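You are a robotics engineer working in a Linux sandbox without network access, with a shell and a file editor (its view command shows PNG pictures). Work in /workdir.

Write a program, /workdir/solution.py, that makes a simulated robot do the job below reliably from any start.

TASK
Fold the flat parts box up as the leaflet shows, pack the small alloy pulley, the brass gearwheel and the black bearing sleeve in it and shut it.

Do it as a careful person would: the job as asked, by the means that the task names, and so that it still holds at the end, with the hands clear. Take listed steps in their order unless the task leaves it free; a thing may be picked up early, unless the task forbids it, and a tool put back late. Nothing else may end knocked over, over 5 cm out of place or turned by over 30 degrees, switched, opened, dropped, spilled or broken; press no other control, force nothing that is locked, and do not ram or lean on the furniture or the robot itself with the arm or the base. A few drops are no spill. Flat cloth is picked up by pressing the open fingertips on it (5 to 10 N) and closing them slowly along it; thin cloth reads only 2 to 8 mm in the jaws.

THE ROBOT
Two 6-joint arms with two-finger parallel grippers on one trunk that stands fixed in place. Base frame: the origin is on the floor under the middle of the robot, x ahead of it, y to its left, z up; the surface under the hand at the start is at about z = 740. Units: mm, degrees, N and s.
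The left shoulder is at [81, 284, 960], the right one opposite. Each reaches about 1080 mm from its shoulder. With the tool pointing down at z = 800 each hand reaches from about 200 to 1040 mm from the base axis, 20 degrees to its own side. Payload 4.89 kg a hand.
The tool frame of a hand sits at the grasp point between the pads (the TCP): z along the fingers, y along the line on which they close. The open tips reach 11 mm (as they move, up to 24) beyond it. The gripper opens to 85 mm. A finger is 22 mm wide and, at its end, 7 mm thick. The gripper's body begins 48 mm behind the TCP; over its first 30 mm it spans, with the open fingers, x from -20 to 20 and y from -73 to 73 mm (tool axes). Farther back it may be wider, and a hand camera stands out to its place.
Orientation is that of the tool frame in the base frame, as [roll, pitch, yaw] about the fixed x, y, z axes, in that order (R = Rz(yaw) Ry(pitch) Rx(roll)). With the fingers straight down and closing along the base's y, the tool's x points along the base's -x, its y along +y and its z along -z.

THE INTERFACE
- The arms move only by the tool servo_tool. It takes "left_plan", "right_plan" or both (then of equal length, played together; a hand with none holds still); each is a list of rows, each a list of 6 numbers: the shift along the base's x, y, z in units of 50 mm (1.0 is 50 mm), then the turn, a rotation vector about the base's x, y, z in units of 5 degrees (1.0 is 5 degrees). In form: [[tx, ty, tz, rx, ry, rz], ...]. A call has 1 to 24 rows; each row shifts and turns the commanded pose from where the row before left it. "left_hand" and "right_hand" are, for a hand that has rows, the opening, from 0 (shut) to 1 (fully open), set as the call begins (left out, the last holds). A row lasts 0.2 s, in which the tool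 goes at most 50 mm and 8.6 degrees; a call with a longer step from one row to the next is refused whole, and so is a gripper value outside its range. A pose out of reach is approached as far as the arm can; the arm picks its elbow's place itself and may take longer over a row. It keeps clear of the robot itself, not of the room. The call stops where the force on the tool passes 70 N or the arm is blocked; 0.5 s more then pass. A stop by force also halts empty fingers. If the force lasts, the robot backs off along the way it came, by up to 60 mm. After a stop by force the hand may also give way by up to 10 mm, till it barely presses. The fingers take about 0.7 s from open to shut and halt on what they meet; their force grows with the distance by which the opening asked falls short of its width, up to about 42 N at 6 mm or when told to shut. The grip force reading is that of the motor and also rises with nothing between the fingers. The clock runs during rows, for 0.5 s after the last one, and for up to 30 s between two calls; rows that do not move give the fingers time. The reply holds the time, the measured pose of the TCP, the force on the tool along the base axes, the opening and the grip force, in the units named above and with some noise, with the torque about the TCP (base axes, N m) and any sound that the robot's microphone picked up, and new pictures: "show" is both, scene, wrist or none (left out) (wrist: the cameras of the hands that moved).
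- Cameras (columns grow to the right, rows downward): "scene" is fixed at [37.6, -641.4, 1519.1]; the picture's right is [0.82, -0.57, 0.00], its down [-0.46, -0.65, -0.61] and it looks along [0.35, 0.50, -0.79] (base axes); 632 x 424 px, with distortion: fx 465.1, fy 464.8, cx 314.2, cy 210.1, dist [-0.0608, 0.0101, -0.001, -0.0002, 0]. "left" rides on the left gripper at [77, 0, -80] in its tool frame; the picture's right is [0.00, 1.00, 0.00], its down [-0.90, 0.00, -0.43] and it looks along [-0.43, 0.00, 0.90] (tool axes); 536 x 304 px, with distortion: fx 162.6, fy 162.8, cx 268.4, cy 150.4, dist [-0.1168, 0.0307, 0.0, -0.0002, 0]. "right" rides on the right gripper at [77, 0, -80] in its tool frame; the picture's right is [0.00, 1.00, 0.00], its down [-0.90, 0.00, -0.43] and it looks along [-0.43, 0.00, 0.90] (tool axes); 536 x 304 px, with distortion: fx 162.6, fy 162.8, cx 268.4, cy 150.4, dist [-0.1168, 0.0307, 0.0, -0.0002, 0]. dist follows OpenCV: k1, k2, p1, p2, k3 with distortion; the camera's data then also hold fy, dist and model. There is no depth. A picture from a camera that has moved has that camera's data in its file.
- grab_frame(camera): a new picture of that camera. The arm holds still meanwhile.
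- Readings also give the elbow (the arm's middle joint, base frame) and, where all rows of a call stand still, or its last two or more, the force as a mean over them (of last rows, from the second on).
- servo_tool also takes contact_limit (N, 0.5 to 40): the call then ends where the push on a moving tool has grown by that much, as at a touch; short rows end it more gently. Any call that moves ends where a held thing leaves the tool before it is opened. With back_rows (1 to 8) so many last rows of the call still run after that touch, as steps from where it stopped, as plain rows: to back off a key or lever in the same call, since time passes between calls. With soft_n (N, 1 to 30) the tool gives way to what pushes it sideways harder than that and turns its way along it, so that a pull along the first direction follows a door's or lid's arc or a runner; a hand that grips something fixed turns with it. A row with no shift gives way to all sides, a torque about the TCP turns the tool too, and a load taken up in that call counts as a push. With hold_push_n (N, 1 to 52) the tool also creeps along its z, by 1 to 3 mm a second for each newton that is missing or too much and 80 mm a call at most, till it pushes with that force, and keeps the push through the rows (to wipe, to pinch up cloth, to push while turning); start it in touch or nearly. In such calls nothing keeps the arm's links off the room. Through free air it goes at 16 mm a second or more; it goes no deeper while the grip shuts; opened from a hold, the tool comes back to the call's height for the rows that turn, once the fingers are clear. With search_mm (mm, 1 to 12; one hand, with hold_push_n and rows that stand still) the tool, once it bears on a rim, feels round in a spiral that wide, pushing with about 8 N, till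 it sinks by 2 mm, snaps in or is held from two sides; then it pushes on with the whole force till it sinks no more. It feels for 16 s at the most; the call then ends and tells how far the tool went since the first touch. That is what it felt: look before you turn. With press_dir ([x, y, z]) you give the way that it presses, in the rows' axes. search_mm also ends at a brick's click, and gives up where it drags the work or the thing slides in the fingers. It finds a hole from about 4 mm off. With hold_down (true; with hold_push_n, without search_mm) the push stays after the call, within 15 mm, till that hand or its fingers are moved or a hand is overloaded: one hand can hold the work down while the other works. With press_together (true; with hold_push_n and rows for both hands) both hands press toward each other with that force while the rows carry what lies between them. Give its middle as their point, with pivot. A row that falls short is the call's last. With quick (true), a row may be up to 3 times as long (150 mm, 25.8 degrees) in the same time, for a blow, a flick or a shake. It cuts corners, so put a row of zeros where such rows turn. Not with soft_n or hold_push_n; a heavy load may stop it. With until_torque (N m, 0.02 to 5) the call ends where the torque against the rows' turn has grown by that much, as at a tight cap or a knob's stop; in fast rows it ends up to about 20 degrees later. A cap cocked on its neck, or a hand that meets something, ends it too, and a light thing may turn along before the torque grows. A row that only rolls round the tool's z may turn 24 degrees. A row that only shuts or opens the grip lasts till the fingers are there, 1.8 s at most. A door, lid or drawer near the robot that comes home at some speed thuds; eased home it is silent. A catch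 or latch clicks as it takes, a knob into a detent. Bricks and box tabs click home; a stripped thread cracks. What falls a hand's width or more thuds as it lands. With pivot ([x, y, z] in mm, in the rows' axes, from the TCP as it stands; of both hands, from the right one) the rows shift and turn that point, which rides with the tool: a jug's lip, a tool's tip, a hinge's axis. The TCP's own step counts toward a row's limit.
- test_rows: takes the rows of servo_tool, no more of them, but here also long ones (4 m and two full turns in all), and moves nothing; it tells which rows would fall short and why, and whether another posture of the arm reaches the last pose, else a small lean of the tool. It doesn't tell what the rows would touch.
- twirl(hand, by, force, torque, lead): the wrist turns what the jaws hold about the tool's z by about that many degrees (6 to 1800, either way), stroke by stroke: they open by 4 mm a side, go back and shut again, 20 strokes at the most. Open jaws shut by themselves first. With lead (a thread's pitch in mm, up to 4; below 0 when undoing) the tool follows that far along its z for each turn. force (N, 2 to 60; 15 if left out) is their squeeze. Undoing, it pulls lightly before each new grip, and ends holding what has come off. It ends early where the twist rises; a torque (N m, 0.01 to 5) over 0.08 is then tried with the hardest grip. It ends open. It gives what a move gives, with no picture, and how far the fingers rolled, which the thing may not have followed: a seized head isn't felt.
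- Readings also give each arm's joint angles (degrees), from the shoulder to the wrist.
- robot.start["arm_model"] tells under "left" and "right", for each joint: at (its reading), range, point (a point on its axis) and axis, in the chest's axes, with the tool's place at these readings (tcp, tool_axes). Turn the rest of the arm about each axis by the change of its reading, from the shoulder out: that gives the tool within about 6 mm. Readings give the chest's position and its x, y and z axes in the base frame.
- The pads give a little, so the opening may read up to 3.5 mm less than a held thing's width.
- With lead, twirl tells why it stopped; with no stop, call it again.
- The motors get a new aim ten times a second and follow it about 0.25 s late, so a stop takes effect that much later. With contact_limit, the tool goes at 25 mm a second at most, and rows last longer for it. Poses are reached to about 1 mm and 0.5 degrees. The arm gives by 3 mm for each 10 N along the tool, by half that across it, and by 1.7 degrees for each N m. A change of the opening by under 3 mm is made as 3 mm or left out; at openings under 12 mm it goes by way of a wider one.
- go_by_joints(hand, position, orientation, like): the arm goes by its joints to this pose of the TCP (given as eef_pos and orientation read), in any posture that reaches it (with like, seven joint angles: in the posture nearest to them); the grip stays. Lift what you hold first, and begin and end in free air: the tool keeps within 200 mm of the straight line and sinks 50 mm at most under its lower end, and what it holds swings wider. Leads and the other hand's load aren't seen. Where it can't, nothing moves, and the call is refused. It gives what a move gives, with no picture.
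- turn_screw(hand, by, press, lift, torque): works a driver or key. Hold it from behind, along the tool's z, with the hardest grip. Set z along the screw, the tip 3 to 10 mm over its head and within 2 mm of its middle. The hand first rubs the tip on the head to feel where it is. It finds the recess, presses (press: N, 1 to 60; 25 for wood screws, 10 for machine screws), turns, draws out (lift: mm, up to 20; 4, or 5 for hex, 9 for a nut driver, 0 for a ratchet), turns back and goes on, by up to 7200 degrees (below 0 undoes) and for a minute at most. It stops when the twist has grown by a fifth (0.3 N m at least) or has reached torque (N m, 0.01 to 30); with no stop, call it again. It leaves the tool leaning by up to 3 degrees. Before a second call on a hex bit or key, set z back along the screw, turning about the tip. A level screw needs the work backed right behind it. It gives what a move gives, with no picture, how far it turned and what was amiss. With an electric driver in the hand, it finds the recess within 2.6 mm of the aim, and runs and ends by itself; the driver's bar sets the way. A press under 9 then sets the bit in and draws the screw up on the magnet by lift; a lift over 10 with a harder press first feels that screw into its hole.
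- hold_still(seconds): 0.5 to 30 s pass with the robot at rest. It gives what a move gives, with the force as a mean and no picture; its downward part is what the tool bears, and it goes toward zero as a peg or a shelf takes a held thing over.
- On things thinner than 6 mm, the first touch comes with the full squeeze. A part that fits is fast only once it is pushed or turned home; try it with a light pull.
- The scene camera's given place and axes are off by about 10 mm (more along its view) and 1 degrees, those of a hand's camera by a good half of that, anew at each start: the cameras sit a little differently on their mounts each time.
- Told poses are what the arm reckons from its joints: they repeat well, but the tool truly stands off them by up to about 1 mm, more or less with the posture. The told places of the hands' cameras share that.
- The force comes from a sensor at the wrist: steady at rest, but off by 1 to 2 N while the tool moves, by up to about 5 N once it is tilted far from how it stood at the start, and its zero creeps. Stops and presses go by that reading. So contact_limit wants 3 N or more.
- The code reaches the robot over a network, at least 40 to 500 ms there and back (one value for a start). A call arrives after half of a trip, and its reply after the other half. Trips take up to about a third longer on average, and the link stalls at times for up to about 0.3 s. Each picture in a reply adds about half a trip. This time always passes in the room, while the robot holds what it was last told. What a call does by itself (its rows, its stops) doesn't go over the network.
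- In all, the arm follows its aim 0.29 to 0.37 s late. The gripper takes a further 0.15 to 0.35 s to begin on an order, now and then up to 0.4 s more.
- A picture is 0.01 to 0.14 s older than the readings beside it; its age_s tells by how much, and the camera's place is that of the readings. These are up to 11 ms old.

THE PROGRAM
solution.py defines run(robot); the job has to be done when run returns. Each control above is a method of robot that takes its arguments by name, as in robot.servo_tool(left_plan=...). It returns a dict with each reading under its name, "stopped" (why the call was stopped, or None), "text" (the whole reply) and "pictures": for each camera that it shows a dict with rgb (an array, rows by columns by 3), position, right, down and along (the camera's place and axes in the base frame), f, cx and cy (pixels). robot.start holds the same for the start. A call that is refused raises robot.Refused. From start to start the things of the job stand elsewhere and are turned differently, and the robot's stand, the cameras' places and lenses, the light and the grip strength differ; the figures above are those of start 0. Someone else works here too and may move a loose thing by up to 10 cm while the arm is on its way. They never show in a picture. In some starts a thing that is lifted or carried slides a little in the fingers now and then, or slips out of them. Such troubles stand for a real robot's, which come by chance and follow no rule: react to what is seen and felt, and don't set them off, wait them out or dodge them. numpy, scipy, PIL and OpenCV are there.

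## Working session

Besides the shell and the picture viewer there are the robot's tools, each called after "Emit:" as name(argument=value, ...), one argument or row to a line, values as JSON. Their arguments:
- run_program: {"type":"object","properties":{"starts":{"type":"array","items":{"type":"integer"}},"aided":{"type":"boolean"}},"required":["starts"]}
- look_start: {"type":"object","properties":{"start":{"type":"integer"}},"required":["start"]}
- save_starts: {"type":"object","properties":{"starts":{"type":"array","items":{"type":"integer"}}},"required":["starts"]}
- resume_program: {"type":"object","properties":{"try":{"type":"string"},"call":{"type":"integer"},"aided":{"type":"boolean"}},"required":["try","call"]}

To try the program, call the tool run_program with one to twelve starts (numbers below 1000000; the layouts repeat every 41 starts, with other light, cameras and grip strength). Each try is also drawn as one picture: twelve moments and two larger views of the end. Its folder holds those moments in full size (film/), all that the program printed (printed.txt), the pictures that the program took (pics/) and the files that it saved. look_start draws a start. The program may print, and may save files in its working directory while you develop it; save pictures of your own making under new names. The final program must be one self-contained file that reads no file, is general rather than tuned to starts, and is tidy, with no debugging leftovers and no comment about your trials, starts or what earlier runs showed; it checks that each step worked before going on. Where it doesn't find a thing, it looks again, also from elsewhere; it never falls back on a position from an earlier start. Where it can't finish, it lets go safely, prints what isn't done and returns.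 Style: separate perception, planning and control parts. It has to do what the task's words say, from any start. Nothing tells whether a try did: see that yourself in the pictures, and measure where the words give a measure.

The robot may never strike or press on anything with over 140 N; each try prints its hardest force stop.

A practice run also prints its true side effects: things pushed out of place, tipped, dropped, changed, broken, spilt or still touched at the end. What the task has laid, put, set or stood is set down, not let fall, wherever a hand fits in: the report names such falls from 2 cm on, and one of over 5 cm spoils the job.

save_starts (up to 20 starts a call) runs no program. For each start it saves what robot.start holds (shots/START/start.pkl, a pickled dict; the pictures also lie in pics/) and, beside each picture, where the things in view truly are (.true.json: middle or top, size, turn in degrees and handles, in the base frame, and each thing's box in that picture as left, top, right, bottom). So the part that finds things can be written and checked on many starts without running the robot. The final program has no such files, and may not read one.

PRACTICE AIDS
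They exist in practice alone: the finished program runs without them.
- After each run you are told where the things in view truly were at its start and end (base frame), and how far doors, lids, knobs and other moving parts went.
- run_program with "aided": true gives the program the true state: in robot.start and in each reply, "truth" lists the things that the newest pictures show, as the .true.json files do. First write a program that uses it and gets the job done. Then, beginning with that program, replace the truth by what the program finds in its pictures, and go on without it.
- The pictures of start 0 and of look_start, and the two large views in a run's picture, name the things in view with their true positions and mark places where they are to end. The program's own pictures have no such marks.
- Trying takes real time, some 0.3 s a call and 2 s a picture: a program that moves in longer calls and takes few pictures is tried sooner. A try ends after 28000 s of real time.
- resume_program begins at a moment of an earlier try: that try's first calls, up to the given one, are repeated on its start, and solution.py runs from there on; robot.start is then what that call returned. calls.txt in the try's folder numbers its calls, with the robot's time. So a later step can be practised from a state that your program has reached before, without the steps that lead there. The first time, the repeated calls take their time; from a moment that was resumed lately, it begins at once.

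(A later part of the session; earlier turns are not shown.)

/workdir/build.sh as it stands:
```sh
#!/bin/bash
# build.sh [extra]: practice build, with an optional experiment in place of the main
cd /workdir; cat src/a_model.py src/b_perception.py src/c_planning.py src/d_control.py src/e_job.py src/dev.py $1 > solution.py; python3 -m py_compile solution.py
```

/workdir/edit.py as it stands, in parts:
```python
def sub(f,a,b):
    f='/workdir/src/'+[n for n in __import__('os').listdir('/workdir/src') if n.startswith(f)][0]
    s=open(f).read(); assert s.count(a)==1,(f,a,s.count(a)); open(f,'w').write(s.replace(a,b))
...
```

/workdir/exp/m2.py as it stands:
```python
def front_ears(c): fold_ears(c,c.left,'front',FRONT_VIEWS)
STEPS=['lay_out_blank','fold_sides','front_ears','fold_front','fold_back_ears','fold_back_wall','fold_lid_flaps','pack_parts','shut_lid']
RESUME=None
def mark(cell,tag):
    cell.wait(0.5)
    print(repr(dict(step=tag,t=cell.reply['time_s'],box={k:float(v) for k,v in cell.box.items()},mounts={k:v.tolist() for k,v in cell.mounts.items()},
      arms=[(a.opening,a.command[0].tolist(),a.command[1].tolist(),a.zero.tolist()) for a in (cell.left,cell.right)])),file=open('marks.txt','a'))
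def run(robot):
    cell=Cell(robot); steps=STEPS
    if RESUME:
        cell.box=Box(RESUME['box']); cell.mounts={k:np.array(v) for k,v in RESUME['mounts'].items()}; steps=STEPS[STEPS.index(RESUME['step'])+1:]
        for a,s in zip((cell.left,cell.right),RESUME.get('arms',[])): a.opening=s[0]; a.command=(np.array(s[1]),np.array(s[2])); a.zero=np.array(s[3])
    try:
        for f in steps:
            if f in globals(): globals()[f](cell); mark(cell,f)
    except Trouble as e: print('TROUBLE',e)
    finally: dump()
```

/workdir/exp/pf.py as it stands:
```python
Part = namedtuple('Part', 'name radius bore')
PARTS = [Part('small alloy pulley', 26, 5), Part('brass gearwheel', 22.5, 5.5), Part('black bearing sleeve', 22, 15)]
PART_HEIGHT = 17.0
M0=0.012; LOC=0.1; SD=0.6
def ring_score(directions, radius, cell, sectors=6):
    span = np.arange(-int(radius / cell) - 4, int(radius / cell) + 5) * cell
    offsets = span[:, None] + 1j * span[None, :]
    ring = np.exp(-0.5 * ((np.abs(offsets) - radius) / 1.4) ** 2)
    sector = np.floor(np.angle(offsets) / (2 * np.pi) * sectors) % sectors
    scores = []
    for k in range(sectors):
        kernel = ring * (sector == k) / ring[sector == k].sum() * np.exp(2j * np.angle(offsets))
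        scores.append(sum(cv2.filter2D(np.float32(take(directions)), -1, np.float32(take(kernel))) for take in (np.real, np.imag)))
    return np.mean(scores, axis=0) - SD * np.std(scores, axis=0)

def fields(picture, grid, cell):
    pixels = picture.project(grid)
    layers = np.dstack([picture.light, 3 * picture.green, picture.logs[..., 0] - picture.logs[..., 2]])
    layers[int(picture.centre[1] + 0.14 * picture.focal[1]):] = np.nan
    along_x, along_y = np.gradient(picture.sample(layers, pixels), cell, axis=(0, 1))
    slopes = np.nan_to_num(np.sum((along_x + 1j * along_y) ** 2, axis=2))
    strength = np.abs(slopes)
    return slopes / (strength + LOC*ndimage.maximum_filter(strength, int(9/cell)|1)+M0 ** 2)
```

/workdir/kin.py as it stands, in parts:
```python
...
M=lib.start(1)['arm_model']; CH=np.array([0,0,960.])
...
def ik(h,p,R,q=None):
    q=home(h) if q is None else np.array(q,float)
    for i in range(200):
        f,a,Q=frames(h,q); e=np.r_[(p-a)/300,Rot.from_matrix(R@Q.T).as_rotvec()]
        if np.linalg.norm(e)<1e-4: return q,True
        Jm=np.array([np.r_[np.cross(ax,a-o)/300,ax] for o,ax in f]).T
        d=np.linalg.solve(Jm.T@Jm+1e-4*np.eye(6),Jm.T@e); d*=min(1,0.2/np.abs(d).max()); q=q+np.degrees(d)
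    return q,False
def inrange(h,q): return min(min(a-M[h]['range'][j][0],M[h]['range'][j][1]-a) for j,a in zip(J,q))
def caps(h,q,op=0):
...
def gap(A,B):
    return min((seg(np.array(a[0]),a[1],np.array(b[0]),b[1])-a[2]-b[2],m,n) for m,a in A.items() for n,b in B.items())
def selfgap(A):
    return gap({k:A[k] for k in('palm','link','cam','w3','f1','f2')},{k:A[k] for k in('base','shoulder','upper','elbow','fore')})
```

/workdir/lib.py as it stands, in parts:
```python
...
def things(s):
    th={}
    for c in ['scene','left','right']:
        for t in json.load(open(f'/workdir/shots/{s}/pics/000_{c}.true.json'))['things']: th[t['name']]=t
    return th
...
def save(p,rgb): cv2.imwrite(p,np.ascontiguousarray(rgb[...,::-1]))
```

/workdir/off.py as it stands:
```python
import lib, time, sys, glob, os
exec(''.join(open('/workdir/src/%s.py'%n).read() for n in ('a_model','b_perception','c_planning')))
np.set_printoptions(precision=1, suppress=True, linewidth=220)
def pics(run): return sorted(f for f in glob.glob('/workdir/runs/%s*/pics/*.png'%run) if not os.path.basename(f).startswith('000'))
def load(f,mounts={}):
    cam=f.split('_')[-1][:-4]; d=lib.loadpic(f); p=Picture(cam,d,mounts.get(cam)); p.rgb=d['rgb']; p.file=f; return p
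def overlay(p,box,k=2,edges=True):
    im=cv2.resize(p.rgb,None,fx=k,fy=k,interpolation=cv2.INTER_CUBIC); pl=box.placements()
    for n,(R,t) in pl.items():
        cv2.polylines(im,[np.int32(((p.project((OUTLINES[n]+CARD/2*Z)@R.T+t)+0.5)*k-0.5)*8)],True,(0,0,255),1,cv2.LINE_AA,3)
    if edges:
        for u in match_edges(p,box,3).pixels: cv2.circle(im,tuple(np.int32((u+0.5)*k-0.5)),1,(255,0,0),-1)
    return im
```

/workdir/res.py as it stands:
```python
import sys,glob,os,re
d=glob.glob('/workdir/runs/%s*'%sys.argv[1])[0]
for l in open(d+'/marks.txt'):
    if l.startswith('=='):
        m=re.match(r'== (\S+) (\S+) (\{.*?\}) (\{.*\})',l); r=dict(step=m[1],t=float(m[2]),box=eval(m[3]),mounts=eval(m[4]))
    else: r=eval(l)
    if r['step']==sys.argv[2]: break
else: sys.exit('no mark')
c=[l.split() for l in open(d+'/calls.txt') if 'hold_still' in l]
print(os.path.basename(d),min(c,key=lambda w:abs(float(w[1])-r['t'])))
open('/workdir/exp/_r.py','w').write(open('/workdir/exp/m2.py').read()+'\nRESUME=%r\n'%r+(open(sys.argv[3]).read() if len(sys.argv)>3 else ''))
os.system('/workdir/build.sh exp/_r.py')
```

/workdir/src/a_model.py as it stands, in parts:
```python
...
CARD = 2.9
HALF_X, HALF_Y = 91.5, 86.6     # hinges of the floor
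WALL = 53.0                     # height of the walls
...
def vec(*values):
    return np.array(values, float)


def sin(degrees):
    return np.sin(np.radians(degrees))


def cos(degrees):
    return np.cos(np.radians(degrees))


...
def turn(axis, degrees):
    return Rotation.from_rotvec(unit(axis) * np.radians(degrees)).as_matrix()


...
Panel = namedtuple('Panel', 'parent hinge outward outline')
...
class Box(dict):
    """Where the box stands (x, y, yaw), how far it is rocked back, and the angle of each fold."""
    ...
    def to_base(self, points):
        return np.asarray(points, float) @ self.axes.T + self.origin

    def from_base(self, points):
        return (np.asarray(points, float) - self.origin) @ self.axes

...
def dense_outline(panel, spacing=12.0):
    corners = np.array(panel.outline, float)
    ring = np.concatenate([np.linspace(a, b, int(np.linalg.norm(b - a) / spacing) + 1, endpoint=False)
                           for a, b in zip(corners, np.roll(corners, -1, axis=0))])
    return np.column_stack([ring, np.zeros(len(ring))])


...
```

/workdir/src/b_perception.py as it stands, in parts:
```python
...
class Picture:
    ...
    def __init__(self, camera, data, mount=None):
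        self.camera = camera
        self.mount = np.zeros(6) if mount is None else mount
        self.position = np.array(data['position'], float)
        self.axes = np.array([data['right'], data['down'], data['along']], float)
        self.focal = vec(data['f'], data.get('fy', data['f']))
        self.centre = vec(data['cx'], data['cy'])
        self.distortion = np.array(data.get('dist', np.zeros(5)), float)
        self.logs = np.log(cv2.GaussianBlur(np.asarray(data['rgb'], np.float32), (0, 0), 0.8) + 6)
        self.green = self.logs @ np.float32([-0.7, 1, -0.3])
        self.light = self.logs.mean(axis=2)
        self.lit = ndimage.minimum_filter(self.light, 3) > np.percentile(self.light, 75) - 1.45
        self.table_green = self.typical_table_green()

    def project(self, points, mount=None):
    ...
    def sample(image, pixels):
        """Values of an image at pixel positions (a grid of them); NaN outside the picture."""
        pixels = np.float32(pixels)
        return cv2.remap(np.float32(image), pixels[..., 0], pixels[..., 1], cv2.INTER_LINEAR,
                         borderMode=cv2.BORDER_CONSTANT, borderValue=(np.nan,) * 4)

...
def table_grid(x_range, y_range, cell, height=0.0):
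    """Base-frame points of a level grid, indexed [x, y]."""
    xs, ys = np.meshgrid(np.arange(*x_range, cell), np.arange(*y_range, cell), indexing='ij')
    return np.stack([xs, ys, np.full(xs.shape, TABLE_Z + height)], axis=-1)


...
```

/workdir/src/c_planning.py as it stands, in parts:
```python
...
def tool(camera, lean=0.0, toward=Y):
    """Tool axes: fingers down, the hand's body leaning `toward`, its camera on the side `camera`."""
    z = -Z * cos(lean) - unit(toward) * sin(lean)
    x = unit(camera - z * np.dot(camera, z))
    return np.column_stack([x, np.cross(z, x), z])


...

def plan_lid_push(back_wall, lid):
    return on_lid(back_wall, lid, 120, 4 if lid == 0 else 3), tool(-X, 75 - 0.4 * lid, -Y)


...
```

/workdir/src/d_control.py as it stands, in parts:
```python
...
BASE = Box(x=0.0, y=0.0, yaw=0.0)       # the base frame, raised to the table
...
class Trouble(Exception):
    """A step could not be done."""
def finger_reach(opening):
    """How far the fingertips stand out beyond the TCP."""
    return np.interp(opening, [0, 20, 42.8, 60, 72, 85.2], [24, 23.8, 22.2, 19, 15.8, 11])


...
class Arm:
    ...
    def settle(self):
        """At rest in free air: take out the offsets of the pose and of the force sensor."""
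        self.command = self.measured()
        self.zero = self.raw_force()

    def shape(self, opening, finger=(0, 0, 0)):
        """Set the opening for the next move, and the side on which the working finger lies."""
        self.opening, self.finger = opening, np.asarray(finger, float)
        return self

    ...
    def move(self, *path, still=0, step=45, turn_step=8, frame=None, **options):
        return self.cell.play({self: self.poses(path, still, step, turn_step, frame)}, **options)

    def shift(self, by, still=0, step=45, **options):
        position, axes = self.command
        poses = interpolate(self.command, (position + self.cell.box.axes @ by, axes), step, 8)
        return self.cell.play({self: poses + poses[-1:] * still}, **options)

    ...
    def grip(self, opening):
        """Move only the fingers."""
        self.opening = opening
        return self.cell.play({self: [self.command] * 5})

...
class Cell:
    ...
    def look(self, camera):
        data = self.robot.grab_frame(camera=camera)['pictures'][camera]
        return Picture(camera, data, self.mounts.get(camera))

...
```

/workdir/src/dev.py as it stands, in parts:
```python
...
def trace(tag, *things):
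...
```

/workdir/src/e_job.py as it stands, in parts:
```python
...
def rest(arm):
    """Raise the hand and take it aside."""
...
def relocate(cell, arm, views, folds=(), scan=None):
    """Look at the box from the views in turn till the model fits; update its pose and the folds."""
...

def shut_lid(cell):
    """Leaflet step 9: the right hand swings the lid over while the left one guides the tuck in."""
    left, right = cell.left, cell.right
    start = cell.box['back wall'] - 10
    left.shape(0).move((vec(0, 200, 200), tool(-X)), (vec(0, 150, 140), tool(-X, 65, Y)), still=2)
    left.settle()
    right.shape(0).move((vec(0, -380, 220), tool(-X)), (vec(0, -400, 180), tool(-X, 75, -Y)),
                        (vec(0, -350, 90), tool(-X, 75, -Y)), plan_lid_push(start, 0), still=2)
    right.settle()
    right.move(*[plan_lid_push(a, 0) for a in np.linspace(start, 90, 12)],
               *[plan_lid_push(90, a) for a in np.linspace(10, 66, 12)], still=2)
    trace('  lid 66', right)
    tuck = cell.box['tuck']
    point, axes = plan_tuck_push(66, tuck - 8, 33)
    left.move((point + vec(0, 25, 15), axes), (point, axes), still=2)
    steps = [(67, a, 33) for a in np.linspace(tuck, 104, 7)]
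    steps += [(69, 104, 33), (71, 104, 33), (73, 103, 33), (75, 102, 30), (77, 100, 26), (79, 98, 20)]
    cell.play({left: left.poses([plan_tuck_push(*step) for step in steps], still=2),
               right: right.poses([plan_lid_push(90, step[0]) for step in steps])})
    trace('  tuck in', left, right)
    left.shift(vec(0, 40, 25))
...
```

```bash
cd /workdir; cat > tp8.py <<'E'
from off import *
import kin
N=['small alloy pulley','brass gearwheel','black bearing sleeve']
P=[(np.hypot(*(np.array(lib.things(s)[n]['centre'][:2])-[81,284])),s,lib.things(s)[n]['centre'][:2]) for s in range(41) for n in N]
print([(int(d),s,p) for d,s,p in sorted(P)[:14]])
print(kin.M['left']['range'])
def feas(p,R,op=60,h='left'):
    q,ok=kin.ik(h,np.array(p)-R[:,2]*20,R); C=kin.caps(h,q,op)
    return ok,int(kin.inrange(h,q)),int(kin.gap({'w1':C['w1']},{'base':C['base']})[0]-40),int(kin.selfgap(C)[0]),kin.selfgap(C)[1:],np.int32(q)
for d,s,p in sorted(P)[:5]:
    for cam in (-X,Y,-Y,X): print(p,cam,feas([*p,744],tool(cam)))
E
python3 tp8.py
```

```text
[(220, 18, [240.0, 131.0]), (225, 0, [306.0, 302.0]), (244, 10, [322.0, 245.0]), (253, 5, [331.0, 327.0]), (255, 23, [324.0, 362.0]), (258, 2, [338.0, 254.0]), (259, 19, [313.0, 168.0]), (260, 18, [332.0, 214.0]), (260, 9, [336.0, 229.0]), (273, 33, [330.0, 172.0]), (279, 4, [357.0, 327.0]), (285, 28, [343.0, 171.0]), (288, 9, [368.0, 311.0]), (289, 13, [322.0, 124.0])]
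[[-170.0, 170.0], [-95.0, 112.0], [0.0, 0.0], [2.0, 164.0], [-66.0, 273.0], [-170.0, 170.0], [-175.0, 175.0]]
[240.0, 131.0] [-1. -0. -0.] (True, 14, 70, 76, ('w3', 'fore'), array([ 34,  11, 149, 160,  89,  34], dtype=int32))
[240.0, 131.0] [0. 1. 0.] (True, 14, 70, 76, ('w3', 'fore'), array([ 34,  11, 149, 160,  89, -55], dtype=int32))
[240.0, 131.0] [-0. -1. -0.] (True, 14, 69, 76, ('w3', 'fore'), array([ 34,  11, 149, 160,  89, 124], dtype=int32))
[240.0, 131.0] [1. 0. 0.] (True, 14, 69, 76, ('w3', 'fore'), array([  34,   11,  149,  160,   89, -145], dtype=int32))
[306.0, 302.0] [-1. -0. -0.] (True, 3, -2, 76, ('w3', 'fore'), array([ -3,   4, 160, 164,  89,  -3], dtype=int32))
[306.0, 302.0] [0. 1. 0.] (True, 3, -2, 76, ('w3', 'fore'), array([ -3,   4, 160, 164,  89, -93], dtype=int32))
[306.0, 302.0] [-0. -1. -0.] (True, 3, -2, 76, ('w3', 'fore'), array([ -3,   4, 160, 164,  89,  86], dtype=int32))
[306.0, 302.0] [1. 0. 0.] (True, -8, -2, 76, ('w3', 'fore'), array([  -3,    4,  160,  164,   89, -183], dtype=int32))
[322.0, 245.0] [-1. -0. -0.] (True, 10, 42, 76, ('w3', 'fore'), array([  8,   9, 153, 162,  89,   8], dtype=int32))
[322.0, 245.0] [0. 1. 0.] (True, 10, 42, 76, ('w3', 'fore'), array([  8,   9, 153, 162,  89, -81], dtype=int32))
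[322.0, 245.0] [-0. -1. -0.] (True, 10, 42, 76, ('w3', 'fore'), array([  8,   9, 153, 162,  89,  98], dtype=int32))
[322.0, 245.0] [1. 0. 0.] (True, 3, 42, 76, ('w3', 'fore'), array([   8,    9,  153,  162,   89, -171], dtype=int32))
[331.0, 327.0] [-1. -0. -0.] (True, 6, 12, 76, ('w3', 'fore'), array([ -8,   6, 157, 163,  89,  -8], dtype=int32))
[331.0, 327.0] [0. 1. 0.] (True, 6, 12, 76, ('w3', 'fore'), array([ -8,   6, 157, 163,  89, -98], dtype=int32))
[331.0, 327.0] [-0. -1. -0.] (True, 6, 12, 76, ('w3', 'fore'), array([ -8,   6, 157, 163,  89,  81], dtype=int32))
[331.0, 327.0] [1. 0. 0.] (True, -13, 12, 76, ('w3', 'fore'), array([  -8,    6,  157,  163,   89, -188], dtype=int32))
[324.0, 362.0] [-1. -0. -0.] (True, 3, -5, 76, ('w3', 'fore'), array([-17,   4, 160, 164,  89, -17], dtype=int32))
[324.0, 362.0] [0. 1. 0.] (True, 3, -5, 76, ('w3', 'fore'), array([ -17,    4,  160,  164,   89, -107], dtype=int32))
[324.0, 362.0] [-0. -1. -0.] (True, 3, -5, 76, ('w3', 'fore'), array([-17,   4, 160, 164,  89,  72], dtype=int32))
[324.0, 362.0] [1. 0. 0.] (True, -22, -5, 76, ('w3', 'fore'), array([ -17,    4,  160,  164,   89, -197], dtype=int32))
```

```bash
cd /workdir; cat edit.py; cat > tp8.py <<'E'
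from off import *
import kin
def feas(p,R,op=60,h='left'):
    q,ok=kin.ik(h,np.array(p)-R[:,2]*20,R); C=kin.caps(h,q,op)
    return int(min(kin.inrange(h,q)*4,kin.gap({'w1':C['w1']},{'base':C['base']})[0]-40,kin.selfgap(C)[0])) if ok else -99
for z in (4,80,230):
  print('z',z)
  for x in (230,270,310,350,390):
    lean=np.clip((360-x)/4.6,0,28); print(x,int(lean),[feas([x,y,740+z],tool(-X,lean,X)) for y in (0,100,200,280,350,420,480)],[feas([x,y,740+z],tool(Y)) for y in (0,100,200,280,350,420,480)])
E
python3 tp8.py
```

```text
def sub(f,a,b):
    f='/workdir/src/'+[n for n in __import__('os').listdir('/workdir/src') if n.startswith(f)][0]
    s=open(f).read(); assert s.count(a)==1,(f,a,s.count(a)); open(f,'w').write(s.replace(a,b))
def block(f,a,b,new):
    f='/workdir/src/'+[n for n in __import__('os').listdir('/workdir/src') if n.startswith(f)][0]
    s=open(f).read(); i=s.index(a); j=s.index(b,i+1) if b else len(s); open(f,'w').write(s[:i]+new+s[j:])
z 4
230 28 [74, 74, 75, 57, 42, 31, 35] [76, 72, 2, -59, -94, -101, -97]
270 19 [75, 75, 76, 57, 42, 33, 37] [76, 76, 31, -25, -58, -70, -61]
310 10 [75, 76, 76, 55, 40, 31, 36] [76, 76, 53, 12, -17, -27, -19]
350 2 [76, 76, 76, 53, 36, 27, 33] [76, 76, 73, 46, 24, 15, 22]
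390 0 [76, 76, 76, 69, 56, 51, 55] [76, 76, 76, 69, 56, 51, 55]
z 80
230 28 [74, 74, 75, 68, 44, 45, 58] [76, 76, 40, -4, -23, -25, -24]
270 19 [75, 75, 76, 76, 64, 58, 60] [76, 76, 54, 18, -4, -11, -5]
310 10 [75, 76, 76, 74, 62, 57, 59] [76, 76, 70, 45, 24, 17, 22]
350 2 [76, 76, 76, 70, 58, 53, 56] [76, 76, 76, 64, 51, 47, 50]
390 0 [76, 76, 76, 76, 72, 68, 71] [76, 76, 76, 76, 72, 68, 71]
z 230
230 28 [74, 74, 75, 76, 75, 68, 72] [76, 76, 76, 70, 24, 13, 36]
270 19 [75, 75, 76, 76, 76, 75, 74] [76, 76, 76, 76, 73, 64, 76]
310 10 [75, 76, 76, 76, 76, 76, 75] [76, 76, 76, 76, 76, 76, 76]
350 2 [76, 76, 76, 76, 76, 76, 76] [76, 76, 76, 76, 76, 76, 76]
390 0 [76, 76, 76, 76, 76, 76, 76] [76, 76, 76, 76, 76, 76, 76]
```

```bash
cd /workdir; cat > /tmp/ed1.py <<'E'
import sys; sys.path.insert(0,'/workdir')
from edit import *
open('/workdir/src/b_perception.py','a').write('''
Part = namedtuple('Part', 'name radius bore')
PARTS = [Part('small alloy pulley', 26, 5), Part('brass gearwheel', 22.5, 5.5), Part('black bearing sleeve', 22, 15)]
PART_HEIGHT = 17.0
PART_CELL = 1.5
Sighting = namedtuple('Sighting', 'part place score')


def edge_directions(picture, grid):
    """At each grid point the colour edge's direction (as a doubled angle) times its certainty."""
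    layers = np.dstack([picture.light, 3 * picture.green, picture.red])
    layers[picture.fingertip_row:] = np.nan
    along_x, along_y = np.gradient(picture.sample(layers, picture.project(grid)), PART_CELL, axis=(0, 1))
    slopes = np.nan_to_num(np.sum((along_x + 1j * along_y) ** 2, axis=2))
    return slopes / (np.abs(slopes) + 0.016 ** 2)


def circle_scores(directions, radius, sectors=6):
    """How well, and how evenly all round, the edges follow a circle about each grid point."""
    span = np.arange(-int(radius / PART_CELL) - 4, int(radius / PART_CELL) + 5) * PART_CELL
    offsets = span[:, None] + 1j * span[None, :]
    ring = np.exp(-0.5 * ((np.abs(offsets) - radius) / 1.4) ** 2)
    sector = np.floor(np.angle(offsets) / (2 * np.pi) * sectors) % sectors
    scores = []
    for k in range(sectors):
        kernel = ring * (sector == k) / ring[sector == k].sum() * np.exp(2j * np.angle(offsets))
        scores.append(sum(cv2.filter2D(np.float32(take(directions)), -1, np.float32(take(kernel)))
                          for take in (np.real, np.imag)))
    return np.mean(scores, axis=0) - 0.8 * np.std(scores, axis=0)


def is_shadow(picture, part, place):
    """A round shadow has the hue of what lies around it."""
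    def hue(radii):
        angles = np.arange(0, 360, 15)
        points = place + np.multiply.outer(radii, np.column_stack([cos(angles), sin(angles), 0 * angles]))
        return np.nanmedian(picture.sample(np.dstack([picture.green, picture.red]), picture.project(points)), (0, 1))

    greener, redder = hue(np.linspace(part.bore + 2, part.radius - 2, 3)) - hue(part.radius + vec(8, 12, 16))
    return greener > -0.008 and abs(redder) < 0.15


def find_parts(picture, x_range, y_range, floor=0.0):
    """The parts in a stretch of the table, told by the circles of their rims and bores."""
    grid = table_grid(x_range, y_range, PART_CELL, floor + PART_HEIGHT)
    directions = edge_directions(picture, grid)
    circles = np.array([[circle_scores(directions, r) for r in (part.radius, part.bore)] for part in PARTS])
    scores = (circles.mean(axis=1) + circles.min(axis=1)) / 2
    sightings = []
    while scores.max() > 0.42 and len(sightings) < len(PARTS):
        kind, *cell = np.unravel_index(np.argmax(scores), scores.shape)
        place = grid[tuple(cell)]
        if not is_shadow(picture, PARTS[kind], place):
            sightings.append(Sighting(PARTS[kind], place, float(scores.max())))
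        scores[:, np.linalg.norm(grid - place, axis=2) < 36] = 0
    return sorted(sightings, key=lambda seen: PARTS.index(seen.part))

''')
sub('b_',"        self.light = self.logs.mean(axis=2)\n","""        self.red = self.logs[..., 0] - self.logs[..., 2]
        self.light = self.logs.mean(axis=2)
        self.fingertip_row = int(self.centre[1] + 0.14 * self.focal[1])
""")
sub('c_','''def plan_lid_push(''','''SLOTS = [vec(-36, -20, 0), vec(36, -20, 0), vec(0, 32, 0)]
GRIP_OPENING = 70.0
CIRCLE = np.array([(cos(a), sin(a), 0) for a in range(0, 360, 15)])
WALL_TOPS = dense_outline(Panel(None, None, None, [(88, -80), (88, 79), (-88, 79), (-88, -80)]), 6) + (WALL + CARD) * Z


def obstacles(box, sightings):
    """Base-frame points on the tops of the walls and on the rims of the parts."""
    return np.concatenate([box.to_base(WALL_TOPS)] + [seen.place + seen.part.radius * CIRCLE for seen in sightings])


def hand_room(tip, axes, opening, points):
    """Least distance from the points to the fingers and their knuckles; below zero within them."""
    x, y, z = ((points - tip) @ axes).T
    room = np.inf
    for half_x, half_y, behind in ((11, opening / 2 + 8, 0), (20, opening / 2 + 28, 40)):
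        outside = np.array([np.abs(x) - half_x, np.abs(y) - half_y, z + behind])
        room = min(room, np.min(np.linalg.norm(np.maximum(outside, 0), axis=0) + np.minimum(outside.max(axis=0), 0)))
    return room


def part_tool(place, heading=0.0):
    """Base-frame tool axes over a part. Close to its own shoulder the left hand has to lean away."""
    lean = np.clip((min(350, 150 + 0.8 * place[1]) - place[0]) / 4.6, 0, 28)
    return turn(Z, heading) @ tool(-X, lean, X)


def plan_pick(target, points, box):
    """The tool axes with which the open fingers come down round a part with most room."""
    tip = target.place - (PART_HEIGHT - 4) * Z
    upright = part_tool(tip)[2, 2] < -0.999
    options = [part_tool(tip, box['yaw'] + heading) for heading in ((0, -30, 30, -60, -90) if upright else (0, -30))]
    return max(options, key=lambda axes: min(12, hand_room(tip, axes, GRIP_OPENING, points)))


def plan_place(part, axes, packed, box):
    """A free place on the box's floor, and the tool axes (turned about the vertical only) for it."""
    points = obstacles(box, packed)
    heading = np.degrees(np.arctan2(-axes[1, 0], -axes[0, 0]))
    places = SLOTS + [vec(x, y, 0) for x in range(-48, 49, 12) for y in range(-40, 33, 12)]

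    def merit(option):
        tip, turned = option
        apart = min((np.linalg.norm((seen.place - tip)[:2]) - seen.part.radius for seen in packed), default=np.inf)
        return min(8, apart - part.radius, hand_room(tip, turned, 2 * part.radius + 12, points))

    return max([(box.to_base(place + 6 * Z), turn(Z, box['yaw'] + to - heading) @ axes)
                for place in places for to in (0, -90)], key=merit)


def plan_lid_push(''')
sub('e_','def shut_lid(cell):','''TRAY_VIEWS = [(vec(0, -20, 150), tool(Y)), (vec(0, -35, 200), tool(Y)), (vec(60, 0, 170), tool(-X))]
SEARCH_VIEWS = [(vec(460, 160, 210), tool(Y)), (vec(460, 340, 210), tool(Y)), (vec(460, -10, 210), tool(Y)),
                (vec(400, 190, 210), tool(-X)), (vec(580, 190, 230), tool(-X)), (vec(460, 450, 210), tool(Y))]


def look_around(cell, arm, middle, half, floor=0.0):
    x, y, _ = middle
    sightings = find_parts(cell.look(arm.name), (x - half, x + half), (y - half, y + half), floor)
    trace('parts', *[(s.part.name[:5], s.place[:2], round(s.score, 2)) for s in sightings])
    return sightings


def in_tray(cell, sighting):
    return bool(np.all(np.abs(cell.box.from_base(sighting.place)[:2]) < vec(HALF_X, HALF_Y)))


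def look_into_tray(cell, expected):
    """Find the tray anew, and the parts in it; with fewer than expected, look again from elsewhere."""
    arm, best = cell.left, []
    arm.shape(GRIP_OPENING)
    if not relocate(cell, arm, TRAY_VIEWS):
        raise Trouble('the box was lost from sight while it was packed')
    for view in TRAY_VIEWS:
        arm.move(view, still=2)
        best = max(best, [s for s in look_around(cell, arm, cell.box.origin, 130, CARD) if in_tray(cell, s)], key=len)
        if len(best) >= expected:
            break
    return best


def parts_on_table(cell):
    """Go from view to view over the table; yields each part that is seen beside the box."""
    for view in SEARCH_VIEWS:
        cell.left.shape(GRIP_OPENING).move(view, still=2, frame=BASE)
        for sighting in look_around(cell, cell.left, vec(470, view[0][1], 0), 340):
            if not in_tray(cell, sighting):
                yield sighting


def pick(cell, rough):
    """Look at a part from close by and grip it. Returns it as seen there, or None."""
    arm = cell.left
    inside = in_tray(cell, rough)
    target = rough
    for _ in range(3):
        axes = part_tool(target.place)
        arm.shape(GRIP_OPENING).move((BASE.from_base(target.place) + vec(35, 0, 85), axes), still=2, frame=BASE)
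        near = look_around(cell, arm, target.place, 150, CARD * inside)
        if not near:
            return None
        last, target = target, min(near, key=lambda seen: np.linalg.norm(seen.place - target.place))
        if np.linalg.norm(target.place - last.place) < 20:
            break
    axes = plan_pick(target, obstacles(cell.box, [seen for seen in near if seen is not target]), cell.box)
    top = BASE.from_base(target.place)
    arm.move((top + 55 * Z, axes), (top + 8 * Z, axes), still=2, frame=BASE)
    arm.settle()
    tip_height = 9 + 11 * np.linalg.norm(axes[:2, 2])
    if not arm.move((top + (tip_height - PART_HEIGHT) * Z, axes), step=5, frame=BASE, contact_limit=4):
        arm.grip(0)
        trace('  gripped', arm)
        if 36 < arm.gap() < 57:
            return target
        arm.grip(GRIP_OPENING)
    arm.shift(90 * Z)
    return None


def carry_in(cell, held, packed):
    """Carry the part low to the box, over its front wall, and set it down. Returns where, or None."""
    arm, box = cell.left, cell.box
    position, axes = arm.command
    start = position + finger_reach(0) * axes[:, 2]
    end, end_axes = plan_place(held.part, axes, packed, box)
    over, gate = WALL + CARD + 9, box.to_base((0, HALF_Y + 75, 0))

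    def at(place, height):
        return vec(*place[:2], height)

    if in_tray(cell, held):
        path = [(at(start, 30), axes), (at(end, 30), end_axes)]
    else:
        path = [(at(start, 26), axes), (at(gate, 26), end_axes), (at(gate, over), end_axes),
                (at(box.to_base((0, 35, 0)), over), end_axes), (at(end, 45), end_axes)]
    lost = arm.move(*path, (at(end, 16), end_axes), step=25, still=2, frame=BASE, carrying=True)
    trace('  carried', arm)
    if not lost and arm.gap() > 36:
        arm.settle()
        arm.shift(-15 * Z, step=3, contact_limit=3.5, carrying=True)
        trace('  down', arm)
    placed = not lost and arm.gap() > 36
    arm.grip(2 * held.part.radius + 10)
    arm.shift(110 * Z)
    return end if placed else None


def pack_parts(cell):
    """Set the parts down in the box one by one. One that has fallen in is taken up and set down anew."""
    rest(cell.right)
    cell.left.shape(GRIP_OPENING).move((vec(0, 150, 200), tool(Y)))
    places, inside = [], []
    for _ in range(16):
        fallen = [seen for seen in inside if all(np.linalg.norm((seen.place - p)[:2]) > 15 for p in places)]
        if len(inside) == len(PARTS) and not fallen:
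            return
        held = next(filter(None, (pick(cell, seen) for seen in fallen or parts_on_table(cell))), None)
        if held:
            place = carry_in(cell, held, [seen for seen in inside if np.linalg.norm(seen.place - held.place) > 25])
            places += [] if place is None else [place]
        else:
            places += [seen.place for seen in fallen]
        inside = look_into_tray(cell, min(len(places), len(PARTS)))
    raise Trouble('not all the parts could be found and packed')


def shut_lid(cell):''')
sub('e_','''    left.shape(0).move((vec(0, 200, 200), tool(-X)), (vec(0, 150, 140), tool(-X, 65, Y)), still=2)
    left.settle()
''','''    stop, axes = vec(0, HALF_Y + 6, 42), tool(-X, 55, Y)
    left.shape(0).move((vec(0, 170, 180), tool(-X)), (stop + vec(0, 40, 50), axes), (stop + 20 * Y, axes), still=2)
    left.settle()
    left.move((stop, axes))
''')
sub('e_','''               *[plan_lid_push(90, a) for a in np.linspace(10, 66, 12)], still=2)
    trace('  lid 66', right)
''','''               *[plan_lid_push(90, a) for a in np.linspace(10, 50, 9)], still=2)
    trace('  lid 50', left, right)
    left.move((vec(0, 150, 70), axes), (vec(0, 160, 120), tool(-X, 65, Y)))
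    right.move(*[plan_lid_push(90, a) for a in (55, 60, 66)], still=2)
    trace('  lid 66', right)
''')
E
python3 /tmp/ed1.py; python3 res.py 050 fold_lid_flaps
```

```text
050_start0 ['253', '573.6', 's', 'hold_still']
```

Emit:
resume_program(
  try="050_start0",
  call=253,
  aided=true,
)

```text
start 0: the program ran to its end; ended at 1149 s after 318 calls; force stops 0; side effects: none; picture: runs/051_start0/film.png
truly, at the start (base frame, mm): flat parts box middle [458.0, -101.0, 741.0], turned 144.0 degrees; small alloy pulley middle [443.0, 273.0, 748.0], turned -92.0 degrees; flat parts box inside top [457.0, -103.0, 743.0], turned 144.0 degrees; brass gearwheel middle [571.0, 192.0, 748.0], turned -84.0 degrees; black bearing sleeve middle [306.0, 302.0, 748.0], turned -39.0 degrees; flat parts box left side middle [554.0, -171.0, 741.0], turned to 0.0 degrees (shut 90.0, open 0.0); flat parts box left front ear middle [620.0, -80.0, 741.0], turned to -0.0 degrees (shut 90.0, open 0.0); leaflet middle [772.0, -48.0, 873.0], turned -95.0 degrees; flat parts box front wall middle [525.0, -10.0, 741.0], turned to -0.0 degrees (shut 90.0, open 0.0); flat parts box wall top middle [542.0, 14.0, 741.0], turned to -0.0 degrees (shut 90.0, open 0.0); flat parts box left back ear middle [488.0, -262.0, 741.0], turned to 0.0 degrees (shut 90.0, open 0.0); flat parts box inner wall middle [559.0, 38.0, 741.0], turned to -0.0 degrees (shut 90.0, open 0.0); flat parts box back wall middle [392.0, -193.0, 741.0], turned to -0.0 degrees (shut 90.0, open 0.0); flat parts box right side middle [363.0, -32.0, 741.0], turned to 0.0 degrees (shut 90.0, open 0.0); flat parts box right front ear middle [429.0, 59.0, 741.0], turned to -0.0 degrees (shut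 90.0, open 0.0); flat parts box right back ear middle [297.0, -123.0, 741.0], turned to 0.0 degrees (shut 90.0, open 0.0)
truly, at the end (base frame, mm): flat parts box middle [444.0, -248.0, 741.0], turned -178.0 degrees; small alloy pulley middle [444.0, -217.0, 751.0], turned 177.0 degrees; flat parts box inside top [444.0, -250.0, 743.0], turned -178.0 degrees; brass gearwheel middle [399.0, -256.0, 751.0], turned -84.0 degrees; black bearing sleeve middle [398.0, -269.0, 767.0], turned -40.0 degrees; flat parts box left side middle [536.0, -245.0, 768.0], turned to 88.9 degrees (shut 90.0, open 0.0); flat parts box wall top middle [441.0, -165.0, 795.0], turned to 81.1 degrees (shut 90.0, open 0.0); flat parts box left back ear middle [509.0, -332.0, 769.0], turned to 85.7 degrees (shut 90.0, open 0.0); flat parts box lid flap middle [451.0, -512.0, 883.0], turned to 62.8 degrees (shut 90.0, open 0.0); flat parts box inner wall middle [441.0, -168.0, 769.0], turned to 98.1 degrees (shut 90.0, open 0.0); flat parts box front wall middle [441.0, -161.0, 768.0], turned to 89.5 degrees (shut 90.0, open 0.0); flat parts box back wall middle [447.0, -357.0, 757.0], turned to 34.3 degrees (shut 90.0, open 0.0); flat parts box left lid wing middle [534.0, -436.0, 835.0], turned to 96.6 degrees (shut 90.0, open 0.0); flat parts box right front ear middle [379.0, -166.0, 768.0], turned to 89.6 degrees (shut 90.0, open 0.0); flat parts box right back ear middle [384.0, -336.0, 768.0], turned to 84.8 degrees (shut 90.0, open 0.0); flat parts box right side middle [352.0, -251.0, 768.0], turned to 89.4 degrees (shut 90.0, open 0.0)
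truly, parts that move: flat parts box left side turns from 90 (shut) to 0 (open) degrees: 0 at the start, 0 to 89 on the way, 88.9 at the end; flat parts box left front ear turns from 90 (shut) to 0 (open) degrees: -0 at the start, -0 to -0 on the way, -0 at the end; flat parts box front wall turns from 90 (shut) to 0 (open) degrees: -0 at the start, -0 to 90.4 on the way, 89.5 at the end; flat parts box wall top turns from 90 (shut) to 0 (open) degrees: -0 at the start, -0 to 84.2 on the way, 81.1 at the end; flat parts box left back ear turns from 90 (shut) to 0 (open) degrees: 0 at the start, -24.9 to 152.1 on the way, 85.7 at the end; flat parts box inner wall turns from 90 (shut) to 0 (open) degrees: -0 at the start, -0 to 98.1 on the way, 98.1 at the end; flat parts box back wall turns from 90 (shut) to 0 (open) degrees: -0 at the start, -0 to 89.2 on the way, 34.3 at the end; flat parts box right side turns from 90 (shut) to 0 (open) degrees: 0 at the start, 0 to 89.6 on the way, 89.4 at the end
ls=89 lf=63 rfe=90 rlw=96 rs=89 wt=81 @444,-248,2
1093 parts
      TRUE bw=34 fw=90 iw=98 lbe=86 llw=97 lf=63 rbe=85 rfe=90 rlw=96 wt=81 @444,-248,2
1096 parts
      TRUE bw=34 fw=90 lbe=86 llw=97 ls=89 lf=63 rbe=85 rlw=96 wt=81 @444,-248,2
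1100 parts
      TRUE bw=34 lbe=86 llw=97 ls=89 lf=63 rbe=85 rlw=96 @444,-248,2
1106 look x=443.8 y=-250.7 yaw=1.6 nfe=85.0 nbe=85.0 ns=88.4 ffe=85.0 fbe=85.0 fs=88.5 fw=86.6 wt=86.0 iw=94.0 bw=32.2 nw=99.1 fw=96.2 tuck=63.2 agree 0.69 n 70 
      TRUE bw=34 fw=90 iw=98 lbe=86 ls=89 lf=63 rbe=85 rfe=90 rs=89 wt=81 @444,-248,2
1107 parts ('small', array([ 444.3, -217.2]), 0.87) ('black', array([ 396.3, -272.7]), 0.79)
      TRUE bw=34 fw=90 iw=98 lbe=86 ls=89 lf=63 rbe=85 rfe=90 rs=89 wt=81 @444,-248,2
1109 parts ('small', array([ 444.3, -215.7]), 0.91) ('black', array([ 396.3, -269.7]), 0.75)
      TRUE bw=34 iw=98 lbe=86 llw=97 ls=89 lf=63 rbe=85 rlw=96 rs=89 wt=81 @444,-248,2
1113 parts ('small', array([ 444.3, -215.7]), 0.91) ('black', array([ 396.3, -268.2]), 0.79)
      TRUE bw=34 fw=90 iw=98 lbe=86 llw=97 ls=89 lf=63 rbe=85 rfe=90 rs=89 wt=81 @444,-248,2
1117 parts
      TRUE bw=34 fw=90 iw=98 lbe=86 llw=97 lf=63 rbe=85 rfe=90 rlw=96 wt=81 @444,-248,2
1120 parts
      TRUE bw=34 lbe=86 llw=97 ls=89 lf=63 rbe=85 rlw=96 @444,-248,2
1124 parts
      TRUE fw=90 iw=98 llw=97 ls=89 lf=63 rfe=90 rlw=96 rs=89 wt=81 @444,-248,2
1128 parts
      TRUE bw=34 fw=90 iw=98 lbe=86 llw=97 lf=63 rbe=85 rfe=90 rlw=96 wt=81 @444,-248,2
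1132 parts
      TRUE bw=34 fw=90 lbe=86 llw=97 ls=89 lf=63 rbe=85 rlw=96 wt=81 @444,-248,2
1136 parts
      TRUE bw=34 lbe=86 llw=97 ls=89 lf=63 rbe=85 rlw=96 @444,-248,2
1142 look x=443.7 y=-250.5 yaw=1.5 nfe=85.0 nbe=85.0 ns=88.4 ffe=85.0 fbe=85.0 fs=88.5 fw=86.6 wt=86.0 iw=94.0 bw=32.2 nw=99.1 fw=96.2 tuck=63.2 agree 0.64 n 65 
      TRUE bw=34 fw=90 iw=98 lbe=86 ls=89 lf=63 rbe=85 rfe=90 rs=89 wt=81 @444,-248,2
1143 parts ('small', array([ 444.2, -217. ]), 0.87) ('black', array([ 396.2, -272.5]), 0.79)
      TRUE bw=34 fw=90 iw=98 lbe=86 ls=89 lf=63 rbe=85 rfe=90 rs=89 wt=81 @444,-248,2
1145 parts ('small', array([ 444.2, -217. ]), 0.91) ('black', array([ 396.2, -271. ]), 0.72)
      TRUE bw=34 iw=98 lbe=86 llw=97 ls=89 lf=63 rbe=85 rlw=96 rs=89 wt=81 @444,-248,2
1149 parts ('small', array([ 444.2, -217. ]), 0.92) ('black', array([ 397.7, -268. ]), 0.79)
      TRUE bw=34 fw=90 iw=98 lbe=86 llw=97 ls=89 lf=63 rbe=85 rfe=90 rs=89 wt=81 @444,-248,2
TROUBLE not all the parts could be found and packed
```

```bash
cd /workdir; grep -v "TRUE" runs/051_start0/printed.txt | sed 's/nfe=.*agree/agree/' | cut -c1-200 | head -48
```

```text
582 parts ('small', array([443.5, 273. ]), 0.94) ('brass', array([571., 192.]), 0.89) ('black', array([308.5, 301.5]), 0.68)
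586 parts ('small', array([443.5, 273. ]), 0.89)
592   gripped l tip [ 17.1 522.5   4.5] F [0.5 0.1 0.8] op 51.5
600   carried l tip [ 0.3 31.9 19.4] F [-0.4 -0.3 -0.3] op 51.5
602   down l tip [ 0.3 31.9  7.6] F [-0.1 -0.4  1.2] op 51.5
607 look x=445.6 y=-250.4 yaw=1.6 agree 0.64 n 72 
609 parts ('small', array([ 444.6, -216.9]), 0.88)
612 parts ('brass', array([571., 192.]), 0.9) ('black', array([310., 303.]), 0.74)
617 parts ('brass', array([569.5, 193.5]), 0.6)
623   gripped l tip [136.  440.1   3.8] F [-0.4 -0.1  0.5] op 47.6
630   carried l tip [-47.6  -3.9  18.4] F [-0.4 -0.2 -1.6] op 47.6
633   down l tip [-47.8  -3.9   6.8] F [0.1 0.4 1.5] op 47.6
640 look x=445.3 y=-250.5 yaw=1.6 agree 0.67 n 72 
642 parts ('small', array([ 444.3, -217. ]), 0.85)
644 parts ('small', array([ 444.3, -215.5]), 0.92)
647 parts ('small', array([ 444.3, -217. ]), 0.91)
651 parts ('black', array([308.5, 303. ]), 0.72)
656 parts ('black', array([307. , 301.5]), 0.75)
662   gripped l tip [-123.2  555.1    5. ] F [-0.4 -0.6  0.7] op 43.2
670   carried l tip [-47.2 -16.7  23.3] F [-1.7  1.7 10.2] op 43.2
671   down l tip [-47.1 -16.9  23.3] F [ 1.2 -2.2 -8.5] op 43.2
679 look x=444.1 y=-250.7 yaw=1.6 agree 0.74 n 83 
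680 parts ('small', array([ 444.6, -215.7]), 0.86) ('black', array([ 396.6, -271.2]), 0.81)
682 parts ('small', array([ 444.6, -217.2]), 0.88) ('black', array([ 396.6, -269.7]), 0.76)
686 parts ('small', array([ 444.6, -217.2]), 0.91) ('black', array([ 396.6, -268.2]), 0.81)
690 parts
693 parts
697 parts
701 parts
704 parts
708 parts
714 look x=445.6 y=-250.6 yaw=1.6 agree 0.70 n 72 
715 parts ('small', array([ 444.6, -217.1]), 0.88) ('black', array([ 396.6, -271.1]), 0.8)
717 parts ('small', array([ 444.6, -217.1]), 0.9) ('black', array([ 396.6, -269.6]), 0.74)
721 parts ('small', array([ 444.6, -217.1]), 0.91) ('black', array([ 396.6, -268.1]), 0.81)
725 parts
728 parts
731 parts
736 parts
739 parts
743 parts
749 look x=443.9 y=-250.3 yaw=1.5 agree 0.65 n 68 
750 parts ('small', array([ 444.4, -216.8]), 0.88) ('black', array([ 396.4, -272.3]), 0.78)
752 parts ('small', array([ 444.4, -216.8]), 0.92) ('black', array([ 396.4, -270.8]), 0.74)
756 parts ('small', array([ 444.4, -216.8]), 0.92) ('black', array([ 396.4, -267.8]), 0.81)
760 parts
763 parts
767 parts
```

```bash
cd /workdir; cat > tp9.py <<'E'
from off import *
import json
r=eval(open(glob.glob('runs/050*/marks.txt')[0]).readlines()[-1]); M={k:np.array(v) for k,v in r['mounts'].items()}; box=Box(r['box'])
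F=[f for f in pics('051') if 'left' in f]; T=[json.load(open(f[:-4]+'.json')).get('time_s') for f in F]; print([os.path.basename(f) for f in F[:14]],T[:14])
ims=[]
for f in (F[5],F[6],F[9]):
    p=load(f,M); ims.append(overlay(p,box,3)[:600,400:1200] if f==F[6] else cv2.resize(p.rgb,None,fx=3,fy=3,interpolation=cv2.INTER_CUBIC)[:600,400:1200])
p=load(F[7],M); ims.append(cv2.resize(p.rgb,None,fx=3,fy=3,interpolation=cv2.INTER_CUBIC)[:600,400:1200])
lib.save('v/m.png',np.vstack([np.hstack(ims[:2]),np.hstack(ims[2:])]))
E
python3 tp9.py
```

```text
['303_left.png', '306_left.png', '316_left.png', '318_left.png', '320_left.png', '322_left.png', '333_left.png', '335_left.png', '337_left.png', '339_left.png', '342_left.png', '344_left.png', '354_left.png', '356_left.png'] [None, None, None, None, None, None, None, None, None, None, None, None, None, None]
```

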